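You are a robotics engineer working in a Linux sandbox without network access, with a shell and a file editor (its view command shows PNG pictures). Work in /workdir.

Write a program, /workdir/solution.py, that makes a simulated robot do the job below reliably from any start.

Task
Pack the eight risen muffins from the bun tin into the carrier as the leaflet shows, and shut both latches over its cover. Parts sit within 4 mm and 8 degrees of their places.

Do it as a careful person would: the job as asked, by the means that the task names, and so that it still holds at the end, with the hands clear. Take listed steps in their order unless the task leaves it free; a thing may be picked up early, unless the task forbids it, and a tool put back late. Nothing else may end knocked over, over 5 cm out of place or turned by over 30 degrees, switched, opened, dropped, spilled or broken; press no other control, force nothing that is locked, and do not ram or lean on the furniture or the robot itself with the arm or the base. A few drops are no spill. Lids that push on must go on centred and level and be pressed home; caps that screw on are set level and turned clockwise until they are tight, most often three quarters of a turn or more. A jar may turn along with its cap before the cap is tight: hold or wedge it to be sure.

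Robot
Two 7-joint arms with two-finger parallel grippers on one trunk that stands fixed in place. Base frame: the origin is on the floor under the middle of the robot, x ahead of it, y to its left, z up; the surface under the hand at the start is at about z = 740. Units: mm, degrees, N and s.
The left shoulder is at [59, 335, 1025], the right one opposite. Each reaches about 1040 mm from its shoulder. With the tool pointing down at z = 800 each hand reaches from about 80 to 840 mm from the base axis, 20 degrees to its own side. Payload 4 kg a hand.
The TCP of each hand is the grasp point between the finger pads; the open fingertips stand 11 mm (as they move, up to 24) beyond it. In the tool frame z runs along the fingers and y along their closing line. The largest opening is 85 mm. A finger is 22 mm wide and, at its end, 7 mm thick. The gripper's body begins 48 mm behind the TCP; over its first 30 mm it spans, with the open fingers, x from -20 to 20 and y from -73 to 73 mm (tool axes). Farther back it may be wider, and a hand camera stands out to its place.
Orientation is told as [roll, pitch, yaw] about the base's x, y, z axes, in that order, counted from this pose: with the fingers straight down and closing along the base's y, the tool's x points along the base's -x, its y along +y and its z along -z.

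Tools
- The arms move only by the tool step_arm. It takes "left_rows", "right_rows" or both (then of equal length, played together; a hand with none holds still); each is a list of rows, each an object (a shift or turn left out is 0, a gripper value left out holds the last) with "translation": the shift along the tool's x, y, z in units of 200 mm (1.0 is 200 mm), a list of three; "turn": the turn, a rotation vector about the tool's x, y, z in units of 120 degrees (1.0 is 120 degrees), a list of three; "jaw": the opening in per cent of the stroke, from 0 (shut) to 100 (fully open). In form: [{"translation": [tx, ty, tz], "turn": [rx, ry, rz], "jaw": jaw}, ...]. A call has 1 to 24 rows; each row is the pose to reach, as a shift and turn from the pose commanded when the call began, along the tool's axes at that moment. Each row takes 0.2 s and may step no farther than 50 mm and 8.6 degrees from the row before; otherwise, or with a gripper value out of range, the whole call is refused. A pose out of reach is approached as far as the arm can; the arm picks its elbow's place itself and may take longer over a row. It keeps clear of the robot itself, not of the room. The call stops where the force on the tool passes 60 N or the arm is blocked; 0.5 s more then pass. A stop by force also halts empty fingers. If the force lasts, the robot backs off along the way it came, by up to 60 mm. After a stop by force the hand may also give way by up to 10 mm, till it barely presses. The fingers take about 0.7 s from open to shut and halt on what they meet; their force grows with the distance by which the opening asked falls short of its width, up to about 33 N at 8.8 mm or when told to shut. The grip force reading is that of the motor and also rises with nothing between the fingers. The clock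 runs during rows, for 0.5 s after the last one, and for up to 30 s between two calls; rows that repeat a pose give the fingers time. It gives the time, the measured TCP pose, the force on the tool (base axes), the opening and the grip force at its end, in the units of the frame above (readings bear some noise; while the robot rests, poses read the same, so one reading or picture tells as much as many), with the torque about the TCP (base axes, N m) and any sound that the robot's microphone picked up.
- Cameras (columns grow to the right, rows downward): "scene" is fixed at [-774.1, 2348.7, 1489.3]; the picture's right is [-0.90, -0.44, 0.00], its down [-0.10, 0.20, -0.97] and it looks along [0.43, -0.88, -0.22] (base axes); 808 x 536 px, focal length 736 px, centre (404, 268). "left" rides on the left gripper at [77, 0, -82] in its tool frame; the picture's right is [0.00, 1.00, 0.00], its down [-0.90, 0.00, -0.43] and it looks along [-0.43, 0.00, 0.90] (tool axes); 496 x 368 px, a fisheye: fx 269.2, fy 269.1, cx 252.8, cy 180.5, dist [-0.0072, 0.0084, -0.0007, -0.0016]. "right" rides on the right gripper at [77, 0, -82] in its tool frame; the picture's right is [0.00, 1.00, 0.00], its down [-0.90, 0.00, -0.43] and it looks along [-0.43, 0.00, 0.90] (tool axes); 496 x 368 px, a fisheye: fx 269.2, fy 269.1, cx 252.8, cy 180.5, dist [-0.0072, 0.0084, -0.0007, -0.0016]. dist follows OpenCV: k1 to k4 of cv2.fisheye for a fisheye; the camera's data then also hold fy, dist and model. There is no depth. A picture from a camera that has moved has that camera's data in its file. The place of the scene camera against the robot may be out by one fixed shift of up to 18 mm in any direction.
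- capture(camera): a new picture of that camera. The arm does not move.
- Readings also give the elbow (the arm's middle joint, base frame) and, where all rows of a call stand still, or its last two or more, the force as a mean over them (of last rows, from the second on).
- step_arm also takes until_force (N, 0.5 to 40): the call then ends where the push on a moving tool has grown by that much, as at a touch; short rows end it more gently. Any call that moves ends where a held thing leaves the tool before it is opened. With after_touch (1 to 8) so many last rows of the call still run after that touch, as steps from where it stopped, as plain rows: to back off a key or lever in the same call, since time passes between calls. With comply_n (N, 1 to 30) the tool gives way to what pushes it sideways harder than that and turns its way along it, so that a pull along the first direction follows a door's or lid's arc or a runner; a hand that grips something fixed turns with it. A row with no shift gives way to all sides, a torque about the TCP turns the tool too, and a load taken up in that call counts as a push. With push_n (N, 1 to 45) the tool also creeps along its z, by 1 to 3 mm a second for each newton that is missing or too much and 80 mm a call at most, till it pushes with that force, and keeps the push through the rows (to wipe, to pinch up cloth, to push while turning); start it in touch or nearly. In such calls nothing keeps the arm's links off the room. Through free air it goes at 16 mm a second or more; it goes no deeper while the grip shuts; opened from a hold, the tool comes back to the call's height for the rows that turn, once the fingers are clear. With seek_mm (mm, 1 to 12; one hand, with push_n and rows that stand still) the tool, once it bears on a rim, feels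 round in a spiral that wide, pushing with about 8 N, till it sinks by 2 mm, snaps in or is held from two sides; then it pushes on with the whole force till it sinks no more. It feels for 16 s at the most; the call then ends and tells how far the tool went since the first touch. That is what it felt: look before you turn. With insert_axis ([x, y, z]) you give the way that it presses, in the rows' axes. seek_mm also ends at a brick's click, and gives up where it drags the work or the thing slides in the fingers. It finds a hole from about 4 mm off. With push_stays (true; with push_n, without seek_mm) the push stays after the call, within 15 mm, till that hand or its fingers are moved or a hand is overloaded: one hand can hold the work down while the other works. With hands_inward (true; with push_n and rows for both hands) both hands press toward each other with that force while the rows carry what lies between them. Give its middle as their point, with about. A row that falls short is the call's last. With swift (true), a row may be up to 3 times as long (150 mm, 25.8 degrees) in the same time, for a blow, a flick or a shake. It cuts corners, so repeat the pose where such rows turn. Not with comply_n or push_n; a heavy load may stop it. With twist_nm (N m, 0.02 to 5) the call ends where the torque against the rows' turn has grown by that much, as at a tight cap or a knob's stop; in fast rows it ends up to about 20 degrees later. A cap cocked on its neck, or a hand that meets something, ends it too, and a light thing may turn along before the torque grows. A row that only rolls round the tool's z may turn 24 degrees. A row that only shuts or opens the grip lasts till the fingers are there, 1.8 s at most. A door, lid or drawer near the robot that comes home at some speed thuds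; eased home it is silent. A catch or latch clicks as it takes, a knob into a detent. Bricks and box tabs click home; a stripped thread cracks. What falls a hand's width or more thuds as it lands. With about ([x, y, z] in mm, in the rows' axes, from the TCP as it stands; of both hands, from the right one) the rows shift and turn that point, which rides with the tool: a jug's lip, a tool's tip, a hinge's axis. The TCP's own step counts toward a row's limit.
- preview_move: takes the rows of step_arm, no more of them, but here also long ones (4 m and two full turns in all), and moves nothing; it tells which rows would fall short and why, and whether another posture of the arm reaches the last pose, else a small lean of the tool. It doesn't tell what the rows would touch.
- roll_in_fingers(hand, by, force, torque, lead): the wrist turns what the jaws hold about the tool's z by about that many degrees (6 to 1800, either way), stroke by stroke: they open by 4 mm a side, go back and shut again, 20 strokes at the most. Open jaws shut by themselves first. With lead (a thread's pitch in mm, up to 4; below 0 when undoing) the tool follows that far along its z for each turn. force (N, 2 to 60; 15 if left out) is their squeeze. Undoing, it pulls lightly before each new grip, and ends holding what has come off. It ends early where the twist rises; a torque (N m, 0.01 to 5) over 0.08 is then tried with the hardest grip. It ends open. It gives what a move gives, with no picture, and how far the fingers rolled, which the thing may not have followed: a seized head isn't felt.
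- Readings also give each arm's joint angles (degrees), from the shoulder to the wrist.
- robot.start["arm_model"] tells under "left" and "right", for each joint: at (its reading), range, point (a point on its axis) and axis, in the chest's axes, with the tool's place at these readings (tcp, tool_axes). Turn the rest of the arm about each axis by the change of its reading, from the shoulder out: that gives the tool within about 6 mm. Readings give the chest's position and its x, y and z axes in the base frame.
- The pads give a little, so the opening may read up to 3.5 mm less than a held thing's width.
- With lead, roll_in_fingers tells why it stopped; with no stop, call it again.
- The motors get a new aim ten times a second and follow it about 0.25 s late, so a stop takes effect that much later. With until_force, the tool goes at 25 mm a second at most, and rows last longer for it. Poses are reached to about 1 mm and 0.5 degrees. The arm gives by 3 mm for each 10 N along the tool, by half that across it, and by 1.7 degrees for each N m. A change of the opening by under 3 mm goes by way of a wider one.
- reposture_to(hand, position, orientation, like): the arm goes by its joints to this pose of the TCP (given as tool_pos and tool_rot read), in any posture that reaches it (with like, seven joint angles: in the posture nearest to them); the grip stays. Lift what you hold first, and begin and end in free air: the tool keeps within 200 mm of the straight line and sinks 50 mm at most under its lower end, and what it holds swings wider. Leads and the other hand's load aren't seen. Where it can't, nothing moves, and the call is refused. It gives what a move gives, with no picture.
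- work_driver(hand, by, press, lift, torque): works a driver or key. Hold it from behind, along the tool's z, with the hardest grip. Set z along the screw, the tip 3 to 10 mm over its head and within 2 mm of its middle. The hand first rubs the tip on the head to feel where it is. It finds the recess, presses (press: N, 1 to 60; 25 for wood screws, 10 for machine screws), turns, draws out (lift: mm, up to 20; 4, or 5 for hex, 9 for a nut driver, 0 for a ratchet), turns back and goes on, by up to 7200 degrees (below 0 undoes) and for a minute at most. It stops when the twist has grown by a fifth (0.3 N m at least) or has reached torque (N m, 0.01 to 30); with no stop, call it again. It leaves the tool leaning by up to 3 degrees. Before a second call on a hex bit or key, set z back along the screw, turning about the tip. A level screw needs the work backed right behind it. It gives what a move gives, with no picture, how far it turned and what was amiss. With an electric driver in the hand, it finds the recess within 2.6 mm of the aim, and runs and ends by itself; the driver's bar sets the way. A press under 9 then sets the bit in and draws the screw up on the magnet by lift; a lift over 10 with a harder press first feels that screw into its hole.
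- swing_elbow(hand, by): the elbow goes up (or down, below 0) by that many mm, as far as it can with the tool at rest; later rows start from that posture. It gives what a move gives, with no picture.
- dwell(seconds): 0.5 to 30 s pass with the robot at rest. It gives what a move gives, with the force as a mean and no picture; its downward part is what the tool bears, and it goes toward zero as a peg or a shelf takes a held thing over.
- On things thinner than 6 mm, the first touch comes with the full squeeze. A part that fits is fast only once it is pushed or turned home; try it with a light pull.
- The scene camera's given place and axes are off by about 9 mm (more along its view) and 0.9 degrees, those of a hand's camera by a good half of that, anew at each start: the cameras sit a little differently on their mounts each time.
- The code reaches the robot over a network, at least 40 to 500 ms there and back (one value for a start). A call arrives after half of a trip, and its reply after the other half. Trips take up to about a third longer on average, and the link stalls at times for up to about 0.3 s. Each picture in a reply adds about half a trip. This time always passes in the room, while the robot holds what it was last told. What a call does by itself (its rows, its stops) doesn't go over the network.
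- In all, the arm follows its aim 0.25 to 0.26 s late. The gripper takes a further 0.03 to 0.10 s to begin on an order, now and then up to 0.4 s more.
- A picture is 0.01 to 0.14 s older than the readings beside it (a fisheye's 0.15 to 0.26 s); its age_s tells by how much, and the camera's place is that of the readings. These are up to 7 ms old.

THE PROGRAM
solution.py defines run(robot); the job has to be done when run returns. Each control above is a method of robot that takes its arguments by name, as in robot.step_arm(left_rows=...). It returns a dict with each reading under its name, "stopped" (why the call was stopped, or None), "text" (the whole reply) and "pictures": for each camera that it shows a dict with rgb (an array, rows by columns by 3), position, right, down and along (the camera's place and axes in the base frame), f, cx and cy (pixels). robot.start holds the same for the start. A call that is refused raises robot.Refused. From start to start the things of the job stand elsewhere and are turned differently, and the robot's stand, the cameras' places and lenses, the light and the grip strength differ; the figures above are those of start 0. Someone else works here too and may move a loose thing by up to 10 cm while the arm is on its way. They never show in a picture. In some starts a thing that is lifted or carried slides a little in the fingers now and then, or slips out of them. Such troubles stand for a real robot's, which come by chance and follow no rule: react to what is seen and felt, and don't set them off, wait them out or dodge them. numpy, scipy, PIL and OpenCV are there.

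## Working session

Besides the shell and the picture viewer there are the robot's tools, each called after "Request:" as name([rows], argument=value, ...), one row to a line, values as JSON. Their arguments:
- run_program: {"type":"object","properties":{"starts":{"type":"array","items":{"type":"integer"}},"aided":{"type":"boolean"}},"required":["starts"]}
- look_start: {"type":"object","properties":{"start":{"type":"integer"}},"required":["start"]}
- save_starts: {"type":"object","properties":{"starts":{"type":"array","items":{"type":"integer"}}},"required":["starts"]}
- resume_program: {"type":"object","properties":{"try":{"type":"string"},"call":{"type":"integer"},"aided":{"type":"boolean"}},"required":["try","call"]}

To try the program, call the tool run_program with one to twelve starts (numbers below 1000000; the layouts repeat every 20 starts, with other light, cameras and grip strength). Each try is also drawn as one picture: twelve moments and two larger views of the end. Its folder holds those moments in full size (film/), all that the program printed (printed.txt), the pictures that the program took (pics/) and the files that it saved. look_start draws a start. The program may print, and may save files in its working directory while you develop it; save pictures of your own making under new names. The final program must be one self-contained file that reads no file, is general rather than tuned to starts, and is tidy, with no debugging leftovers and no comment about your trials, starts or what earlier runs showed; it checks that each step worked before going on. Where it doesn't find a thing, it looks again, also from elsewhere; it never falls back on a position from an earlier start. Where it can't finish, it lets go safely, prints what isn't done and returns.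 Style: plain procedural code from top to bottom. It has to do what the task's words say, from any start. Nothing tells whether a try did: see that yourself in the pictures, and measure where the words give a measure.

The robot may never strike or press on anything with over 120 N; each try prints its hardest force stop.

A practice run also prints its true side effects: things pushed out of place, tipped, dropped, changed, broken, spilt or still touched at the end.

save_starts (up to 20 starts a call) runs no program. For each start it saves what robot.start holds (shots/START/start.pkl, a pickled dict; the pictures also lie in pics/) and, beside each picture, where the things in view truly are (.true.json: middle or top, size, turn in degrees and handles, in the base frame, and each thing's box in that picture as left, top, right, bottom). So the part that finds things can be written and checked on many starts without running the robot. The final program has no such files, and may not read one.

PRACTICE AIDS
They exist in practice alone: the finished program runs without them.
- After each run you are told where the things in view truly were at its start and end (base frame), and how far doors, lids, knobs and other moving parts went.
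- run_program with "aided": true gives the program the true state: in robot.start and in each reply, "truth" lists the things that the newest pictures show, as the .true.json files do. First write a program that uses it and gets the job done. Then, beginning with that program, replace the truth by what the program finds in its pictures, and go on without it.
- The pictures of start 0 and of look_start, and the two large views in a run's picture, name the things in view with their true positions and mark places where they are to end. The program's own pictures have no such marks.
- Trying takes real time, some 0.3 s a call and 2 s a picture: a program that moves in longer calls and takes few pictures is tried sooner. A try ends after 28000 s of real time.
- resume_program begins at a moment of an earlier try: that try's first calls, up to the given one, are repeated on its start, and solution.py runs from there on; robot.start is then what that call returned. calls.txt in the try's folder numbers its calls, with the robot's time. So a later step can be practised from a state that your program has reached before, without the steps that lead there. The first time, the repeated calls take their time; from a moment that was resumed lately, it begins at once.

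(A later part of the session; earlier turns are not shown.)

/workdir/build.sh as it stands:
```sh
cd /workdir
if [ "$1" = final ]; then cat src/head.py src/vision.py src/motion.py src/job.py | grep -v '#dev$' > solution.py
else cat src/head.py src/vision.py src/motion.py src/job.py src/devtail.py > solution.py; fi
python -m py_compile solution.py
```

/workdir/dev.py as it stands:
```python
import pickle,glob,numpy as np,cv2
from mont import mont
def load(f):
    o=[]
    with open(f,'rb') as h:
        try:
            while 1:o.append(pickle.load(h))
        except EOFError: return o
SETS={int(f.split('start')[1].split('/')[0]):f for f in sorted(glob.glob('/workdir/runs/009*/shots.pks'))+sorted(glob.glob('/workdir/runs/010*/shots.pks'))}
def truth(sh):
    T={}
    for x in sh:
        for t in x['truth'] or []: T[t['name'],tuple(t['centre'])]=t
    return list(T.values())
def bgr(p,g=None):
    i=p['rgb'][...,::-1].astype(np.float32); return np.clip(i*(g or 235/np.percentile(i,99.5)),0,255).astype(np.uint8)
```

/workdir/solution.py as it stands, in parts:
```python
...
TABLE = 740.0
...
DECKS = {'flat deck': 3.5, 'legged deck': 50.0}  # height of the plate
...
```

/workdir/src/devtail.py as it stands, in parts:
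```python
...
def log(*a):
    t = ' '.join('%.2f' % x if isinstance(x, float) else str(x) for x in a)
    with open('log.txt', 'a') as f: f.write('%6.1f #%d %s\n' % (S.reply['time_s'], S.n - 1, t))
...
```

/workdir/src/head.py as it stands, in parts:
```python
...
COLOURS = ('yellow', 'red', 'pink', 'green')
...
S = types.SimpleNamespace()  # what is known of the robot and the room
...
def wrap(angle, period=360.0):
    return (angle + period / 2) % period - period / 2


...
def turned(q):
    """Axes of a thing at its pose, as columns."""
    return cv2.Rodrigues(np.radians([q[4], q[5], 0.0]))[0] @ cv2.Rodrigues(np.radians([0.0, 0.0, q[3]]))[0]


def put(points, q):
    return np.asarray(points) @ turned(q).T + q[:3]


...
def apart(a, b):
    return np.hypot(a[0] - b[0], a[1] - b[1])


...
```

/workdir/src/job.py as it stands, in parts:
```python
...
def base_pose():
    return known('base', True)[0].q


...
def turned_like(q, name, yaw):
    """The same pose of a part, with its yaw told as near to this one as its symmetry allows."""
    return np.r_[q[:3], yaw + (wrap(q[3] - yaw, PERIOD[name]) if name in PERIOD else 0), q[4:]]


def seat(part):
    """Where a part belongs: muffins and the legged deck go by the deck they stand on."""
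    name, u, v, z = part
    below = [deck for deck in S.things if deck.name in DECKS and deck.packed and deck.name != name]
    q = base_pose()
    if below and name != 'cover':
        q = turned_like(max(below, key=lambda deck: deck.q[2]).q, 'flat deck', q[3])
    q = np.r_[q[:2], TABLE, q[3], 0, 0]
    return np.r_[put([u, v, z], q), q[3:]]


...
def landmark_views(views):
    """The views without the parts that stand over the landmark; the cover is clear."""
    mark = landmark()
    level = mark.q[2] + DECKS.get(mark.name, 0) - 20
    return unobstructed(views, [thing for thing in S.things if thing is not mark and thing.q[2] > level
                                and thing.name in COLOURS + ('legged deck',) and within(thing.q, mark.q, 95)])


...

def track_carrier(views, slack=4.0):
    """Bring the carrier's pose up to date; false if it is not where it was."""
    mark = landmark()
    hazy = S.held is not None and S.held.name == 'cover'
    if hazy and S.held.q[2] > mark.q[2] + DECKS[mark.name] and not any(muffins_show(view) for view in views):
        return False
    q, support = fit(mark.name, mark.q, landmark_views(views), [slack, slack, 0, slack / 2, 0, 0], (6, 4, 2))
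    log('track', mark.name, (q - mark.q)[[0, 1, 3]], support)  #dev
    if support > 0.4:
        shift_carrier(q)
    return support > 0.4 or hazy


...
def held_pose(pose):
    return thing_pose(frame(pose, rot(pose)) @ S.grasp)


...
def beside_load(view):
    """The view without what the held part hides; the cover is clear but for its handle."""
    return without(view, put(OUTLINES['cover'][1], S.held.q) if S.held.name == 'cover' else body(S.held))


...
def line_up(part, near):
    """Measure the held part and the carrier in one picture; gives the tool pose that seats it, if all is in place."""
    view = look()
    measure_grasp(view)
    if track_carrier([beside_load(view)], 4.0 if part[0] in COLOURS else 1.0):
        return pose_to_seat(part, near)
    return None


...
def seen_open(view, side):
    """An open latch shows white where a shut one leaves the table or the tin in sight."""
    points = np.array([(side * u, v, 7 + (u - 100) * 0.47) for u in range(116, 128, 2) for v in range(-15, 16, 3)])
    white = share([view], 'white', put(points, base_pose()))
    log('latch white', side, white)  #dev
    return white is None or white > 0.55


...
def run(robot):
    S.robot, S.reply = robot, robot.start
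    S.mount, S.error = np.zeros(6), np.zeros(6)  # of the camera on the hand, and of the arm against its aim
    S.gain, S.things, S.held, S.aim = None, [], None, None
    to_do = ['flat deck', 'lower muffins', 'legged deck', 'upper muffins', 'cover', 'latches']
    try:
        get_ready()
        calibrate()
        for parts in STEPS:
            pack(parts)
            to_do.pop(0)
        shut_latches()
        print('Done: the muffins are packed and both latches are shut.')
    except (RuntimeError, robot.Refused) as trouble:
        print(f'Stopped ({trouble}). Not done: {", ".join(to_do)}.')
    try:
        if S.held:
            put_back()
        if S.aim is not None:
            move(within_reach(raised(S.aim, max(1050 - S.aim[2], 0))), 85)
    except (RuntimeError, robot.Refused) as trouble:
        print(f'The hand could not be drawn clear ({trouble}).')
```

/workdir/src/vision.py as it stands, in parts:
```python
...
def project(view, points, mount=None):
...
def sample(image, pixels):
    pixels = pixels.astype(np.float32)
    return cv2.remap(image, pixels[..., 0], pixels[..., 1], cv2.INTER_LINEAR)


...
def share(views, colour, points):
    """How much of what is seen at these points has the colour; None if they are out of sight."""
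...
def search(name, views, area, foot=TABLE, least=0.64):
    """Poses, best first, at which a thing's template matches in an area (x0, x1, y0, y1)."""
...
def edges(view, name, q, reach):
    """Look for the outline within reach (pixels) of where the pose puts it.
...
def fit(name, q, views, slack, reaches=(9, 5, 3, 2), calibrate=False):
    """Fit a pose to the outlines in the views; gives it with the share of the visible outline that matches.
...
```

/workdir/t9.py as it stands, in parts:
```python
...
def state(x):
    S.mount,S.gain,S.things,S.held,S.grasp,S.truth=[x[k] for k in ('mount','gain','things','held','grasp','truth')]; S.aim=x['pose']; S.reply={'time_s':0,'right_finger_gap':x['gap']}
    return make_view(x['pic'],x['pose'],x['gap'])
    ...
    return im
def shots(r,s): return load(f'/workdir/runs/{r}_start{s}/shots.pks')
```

View /workdir/v/a.png

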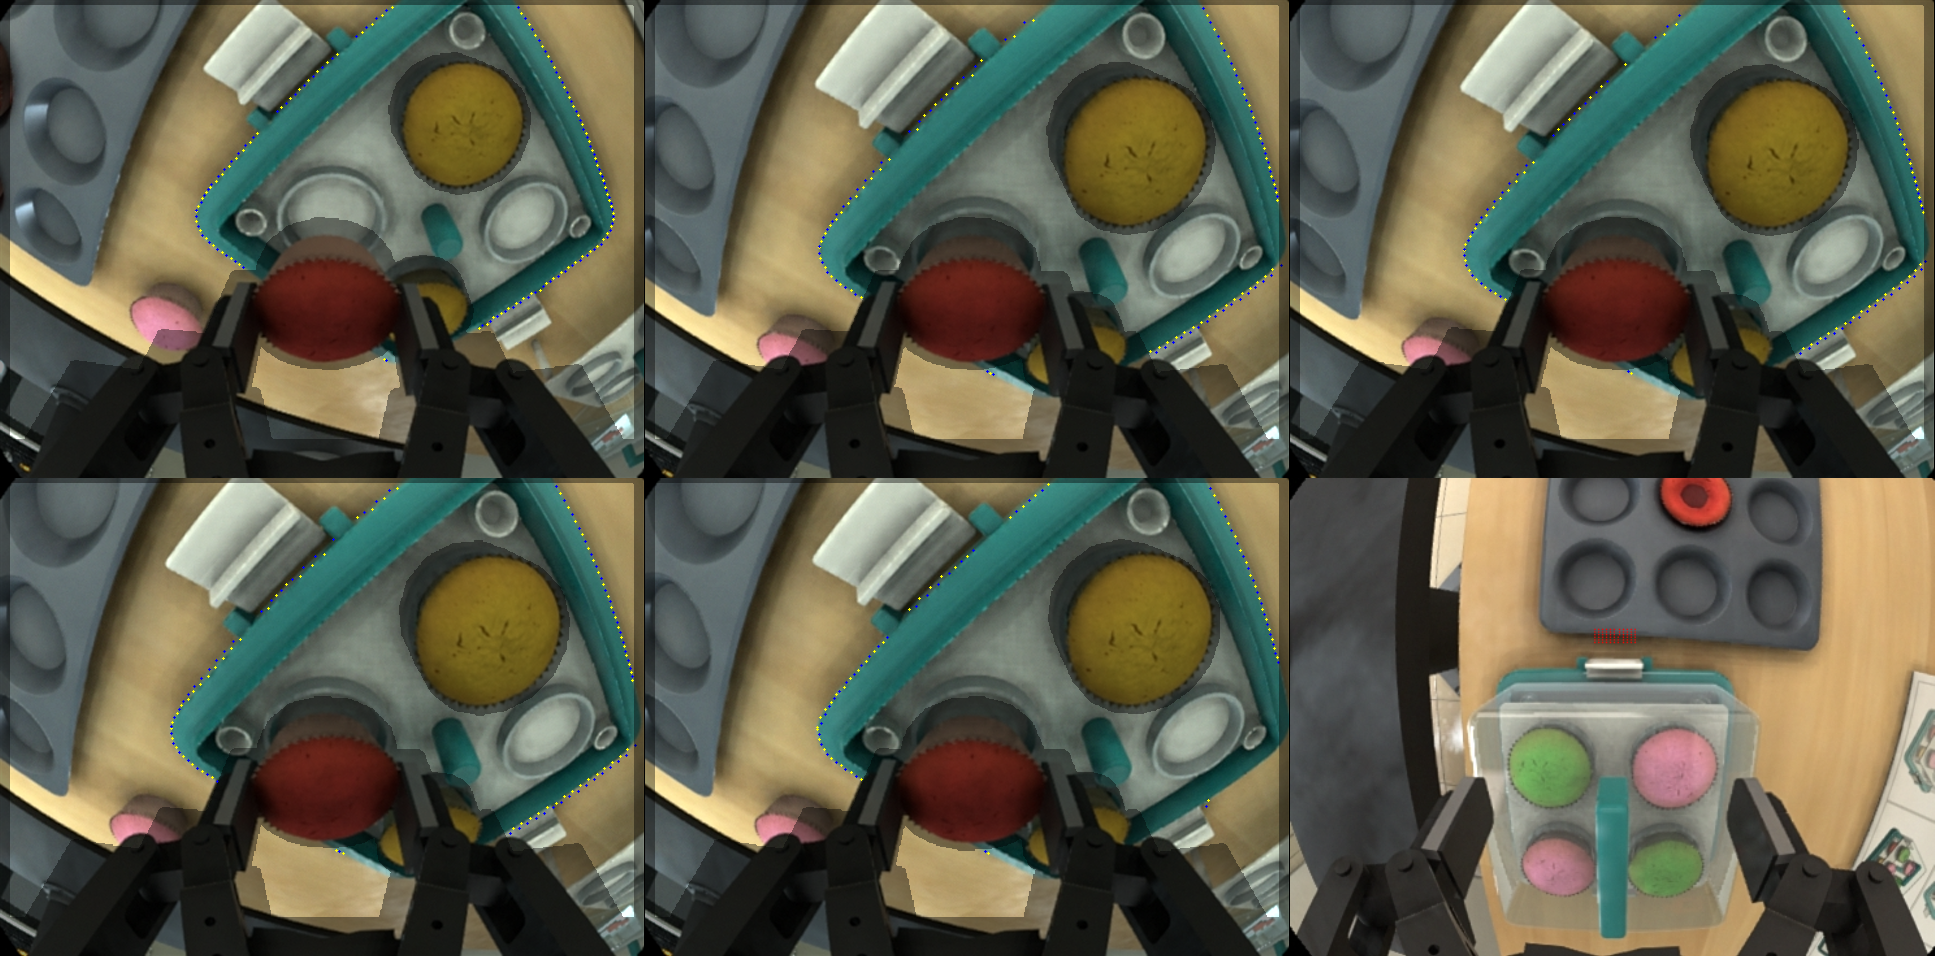

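```bash
cd /workdir && cat > t13.py <<'EOF'
exec(open('t9.py').read())
X=shots('020',80)
for i in (27,):
    v=state(X[i]); S.held.q=held_pose(v['pose']); vv=landmark_views([beside_load(v)])[0]
    q,s=fit('base',base_pose(),[vv],[4,4,0,2,0,0],(6,4,2))
    pts,px,nm,ins=edges(vv,'base',q,6)
    g=np.sum((project(vv,put(pts,q))-px)*nm,1)
    side=lambda p:np.where(abs(p[:,0])>abs(p[:,1]),np.where(p[:,0]>0,0,2),np.where(p[:,1]>0,1,3))
    for k in range(4): print(k,(side(ins)==k).sum(),np.unique(pts[side(pts)==k][:,2].round()),g[side(pts)==k][::2])
    print(S.mount)
import re
rows=[]
for f in sorted(glob.glob('runs/01[5-9]*/log.txt')+glob.glob('runs/02*/log.txt')):
    L=[re.search(r'#(\d+) latch white (\S+) (\S+)',l) for l in open(f)]; L=[m for m in L if m]
    if not L: continue
    X=load(f.replace('log.txt','shots.pks'))
    for m in L:
        v=state(X[int(m[1])]); side=int(m[2]); P=put(np.array([(side*u, w, 7 + (u - 100) * 0.47) for u in range(116, 128, 2) for w in range(-15, 16, 3)]),base_pose())
        g=np.median(sample(v['rgb'],project(v,P[None]))[0,:,1])*S.gain[1]
        rows.append((v['pose'][2],X[int(m[1])]['gap']<10,share([v],'white',P),share([v],'grey',P),g))
R=np.array(rows,float); np.set_printoptions(precision=2)
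o=R[:,1]>0
print('open',o.sum(),'white',np.sort(R[o,2])[:8],'grey',np.sort(R[o,3])[-8:],'g',np.sort(R[o,4])[:8])
print('shut',(~o).sum()); print(R[~o][np.argsort(-R[~o,2])[:8]])
EOF
python t13.py
```

```text
0 53 [ 0.  2.  5.  8. 11. 14. 16.] [ 0.5  0.4  3.7  3.2  3.1 -0.   3.1  3.3 -0.2 -0.2 -0.   3.  -5.   3.   2.3  2.9  2.1  1.8  2.9  2.   1.3  0.4 -0.2  0.5]
1 24 [16.] [ 0.5  0.6  0.   0.1  0.  -0.   5.4  5.9  5.6  5.5  5.3  5.1]
2 32 [23.] [2.6 2.4 2.4 2.5 2.4 2.3 1.6 2.4 2.6 2.3 2.4 2.4 2.3 2.5 2.4 3.1]
3 37 [16. 23.] [ 2.9  0.2  0.   0.2  0.3 -0.2  0.2  0.2  0.1 -0.1  0.2 -0.1 -0.1 -0.1 -0.   0.  -0.2  0.1  0. ]
[ 0.5 -1.8 -5.6  0.5  0.1  0.3]
open 92 white [1. 1. 1. 1. 1. 1. 1. 1.] grey [0.25 0.25 0.26 0.28 0.32 0.33 0.33 0.37] g [137.   146.48 149.79 151.13 151.45 154.24 155.06 155.45]
shut 128
[[971.9    0.     0.99   0.   160.52]
 [971.7    0.     0.98   0.   150.77]
 [971.7    0.     0.96   0.   152.19]
 [971.6    0.     0.95   0.   166.6 ]
 [971.9    0.     0.9    0.   193.06]
 [923.7    0.     0.88   0.   134.54]
 [971.6    0.     0.77   0.   170.57]
 [971.4    0.     0.7    0.   180.11]]
```

```bash
cd /workdir && grep -H "latch white" runs/01[7-9]*/log.txt runs/02*/log.txt | awk '$NF>0.1 && $NF<0.97' ; grep -H "latch white" runs/01[5-6]*/log.txt | awk '$NF>0.1 && $NF<0.999'|head -20
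```

```text
runs/020_start90/log.txt: 540.1 #70 latch white 1 0.32623106
runs/015_start11/log.txt: 592.8 #77 latch white 1 0.35330108
runs/015_start11/log.txt: 592.8 #77 latch white -1 0.38099995
runs/015_start12/log.txt: 567.2 #67 latch white -1 0.5760059
runs/015_start12/log.txt: 616.9 #70 latch white -1 0.583816
runs/015_start12/log.txt: 666.6 #73 latch white -1 0.5852407
runs/015_start12/log.txt: 716.1 #76 latch white -1 0.62962824
runs/015_start2/log.txt: 476.6 #67 latch white 1 0.19842714
runs/015_start2/log.txt: 476.6 #67 latch white -1 0.35827267
runs/015_start3/log.txt: 504.3 #67 latch white 1 0.3162139
runs/015_start3/log.txt: 504.3 #67 latch white -1 0.40859523
runs/015_start3/log.txt: 542.4 #70 latch white 1 0.30768377
runs/015_start3/log.txt: 542.4 #70 latch white -1 0.35404828
runs/015_start5/log.txt: 545.3 #67 latch white 1 0.32418916
runs/015_start5/log.txt: 545.3 #67 latch white -1 0.49782494
runs/015_start5/log.txt: 583.0 #70 latch white 1 0.3350645
runs/015_start5/log.txt: 583.0 #70 latch white -1 0.49961528
runs/015_start5/log.txt: 620.7 #73 latch white 1 0.32715583
runs/015_start5/log.txt: 620.7 #73 latch white -1 0.49455494
runs/015_start5/log.txt: 658.6 #76 latch white 1 0.32924214
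runs/015_start5/log.txt: 658.6 #76 latch white -1 0.4970777
```

```bash
cd /workdir && python - <<'EOF'
p='src/job.py'; s=open(p).read()
s=s.replace("return white is None or white > 0.55","return white is None or white > 0.7")
s=s.replace("def track_carrier(views, slack=4.0):","def track_carrier(views, slack=4.0, least=0.4):")
s=s.replace("    return support > 0.4 or hazy","    return support > least or hazy")
s=s.replace("track_carrier([beside_load(view)], 4.0 if part[0] in COLOURS else 1.0):","track_carrier([beside_load(view)], 4.0 if part[0] in COLOURS else 1.0, least=0.2):")
open(p,'w').write(s)
EOF
sh build.sh; cat > t16.py <<'EOF'
exec(open('t9.py').read())
M=[];D=[]
for f in sorted(sum([glob.glob(f'runs/{r}_start*/shots.pks') for r in sys.argv[1:]],[])):
    X=load(f); T={}
    x=[x for x in X if x['truth'] and sum('muffin' in t['name'] and 'sunk' not in t['name'] and t['centre'][2]>761 for t in x['truth'])>=6][-1]
    L=x['truth']; g=lambda n:[t for t in L if t['name']==n]
    if not g('carrier base'): continue
    b=g('carrier base')[0]; B=np.r_[b['centre'],b['yaw'],0,0]
    for n in ('flat deck','legged deck','carrier cover'):
        for t in g(n):
            if apart(t['centre'],B)<9: D.append((len(n),*((t['centre']-B[:3])@turned(B))[:2],wrap(t['yaw']-B[3],90)))
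    for t in L:
        if 'small' in t['name'] and apart(t['centre'],B)<70:
            p=((t['centre']-B[:3])@turned(B))[:2]; e=p-40*np.sign(p)
            d=g('legged deck' if t['centre'][2]>790 else 'flat deck')
            if not d: continue
            Q=np.r_[d[0]['centre'],d[0]['yaw'],0,0]; p2=((t['centre']-Q[:3])@turned(Q))[:2]; e2=p2-40*np.sign(p2)
            M.append((t['centre'][2]>790,np.hypot(*e),np.hypot(*e2),e2@np.sign(p2)/2**.5,t.get('tilt',0)))
M=np.array(M,float);D=np.array(D); np.set_printoptions(precision=2)
for k in (0,1): m=M[M[:,0]==k]; print(k,len(m),'to base',np.percentile(m[:,1],[50,90,100]),'to deck',np.percentile(m[:,2],[50,90,100]),'radial',m[:,3].mean(),'tilt',m[:,4].max())
for k in np.unique(D[:,0]): d=D[D[:,0]==k]; print(k,len(d),np.percentile(np.hypot(d[:,1],d[:,2]),[50,90,100]),abs(d[:,3]).max())
print(X[-1]['truth'][0])
EOF
python t16.py 015 018 019
```

```text
0 72 to base [1.41 2.13 2.87] to deck [0.76 1.5  2.85] radial -0.38375924916869564 tilt 0.0
1 72 to base [1.25 2.52 3.28] to deck [0.7  1.58 1.97] radial -0.3104750261167895 tilt 0.0
9.0 18 [1.   1.41 1.41] 1.0
11.0 18 [1.   1.59 2.24] 1.0
13.0 18 [1.   1.41 1.41] 1.0
{'name': 'carrier base', 'centre': [462.0, -161.0, 751.0], 'size': [208.0, 190.0, 23.0], 'yaw': -98.0, 'tilt': 0, 'foot_top_z': [740.0, 763.0]}
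```

```bash
cd /workdir && python - <<'EOF'
p='src/job.py'; s=open(p).read()
old=s[s.index('def seat(part):'):s.index("    q = np.r_[q[:2], TABLE, q[3], 0, 0]")]
new='''def seat(part):
    """Where a part belongs. The decks have play: legs go by their sockets, muffins by deck and base alike."""
    name, u, v, z = part
    below = [deck for deck in S.things if deck.name in DECKS and deck.packed and deck.name != name]
    q = base_pose()
    if below and name != 'cover':
        deck = turned_like(max(below, key=lambda deck: deck.q[2]).q, 'flat deck', q[3])
        q = (q + deck) / 2 if name in COLOURS else deck
'''
s=s.replace(old,new)
s=s.replace("except (RuntimeError, robot.Refused) as trouble:","except (RuntimeError, ValueError, robot.Refused) as trouble:")
open(p,'w').write(s)
EOF
sh build.sh && cp solution.py sol_021.py
```

```text
(no output)
```

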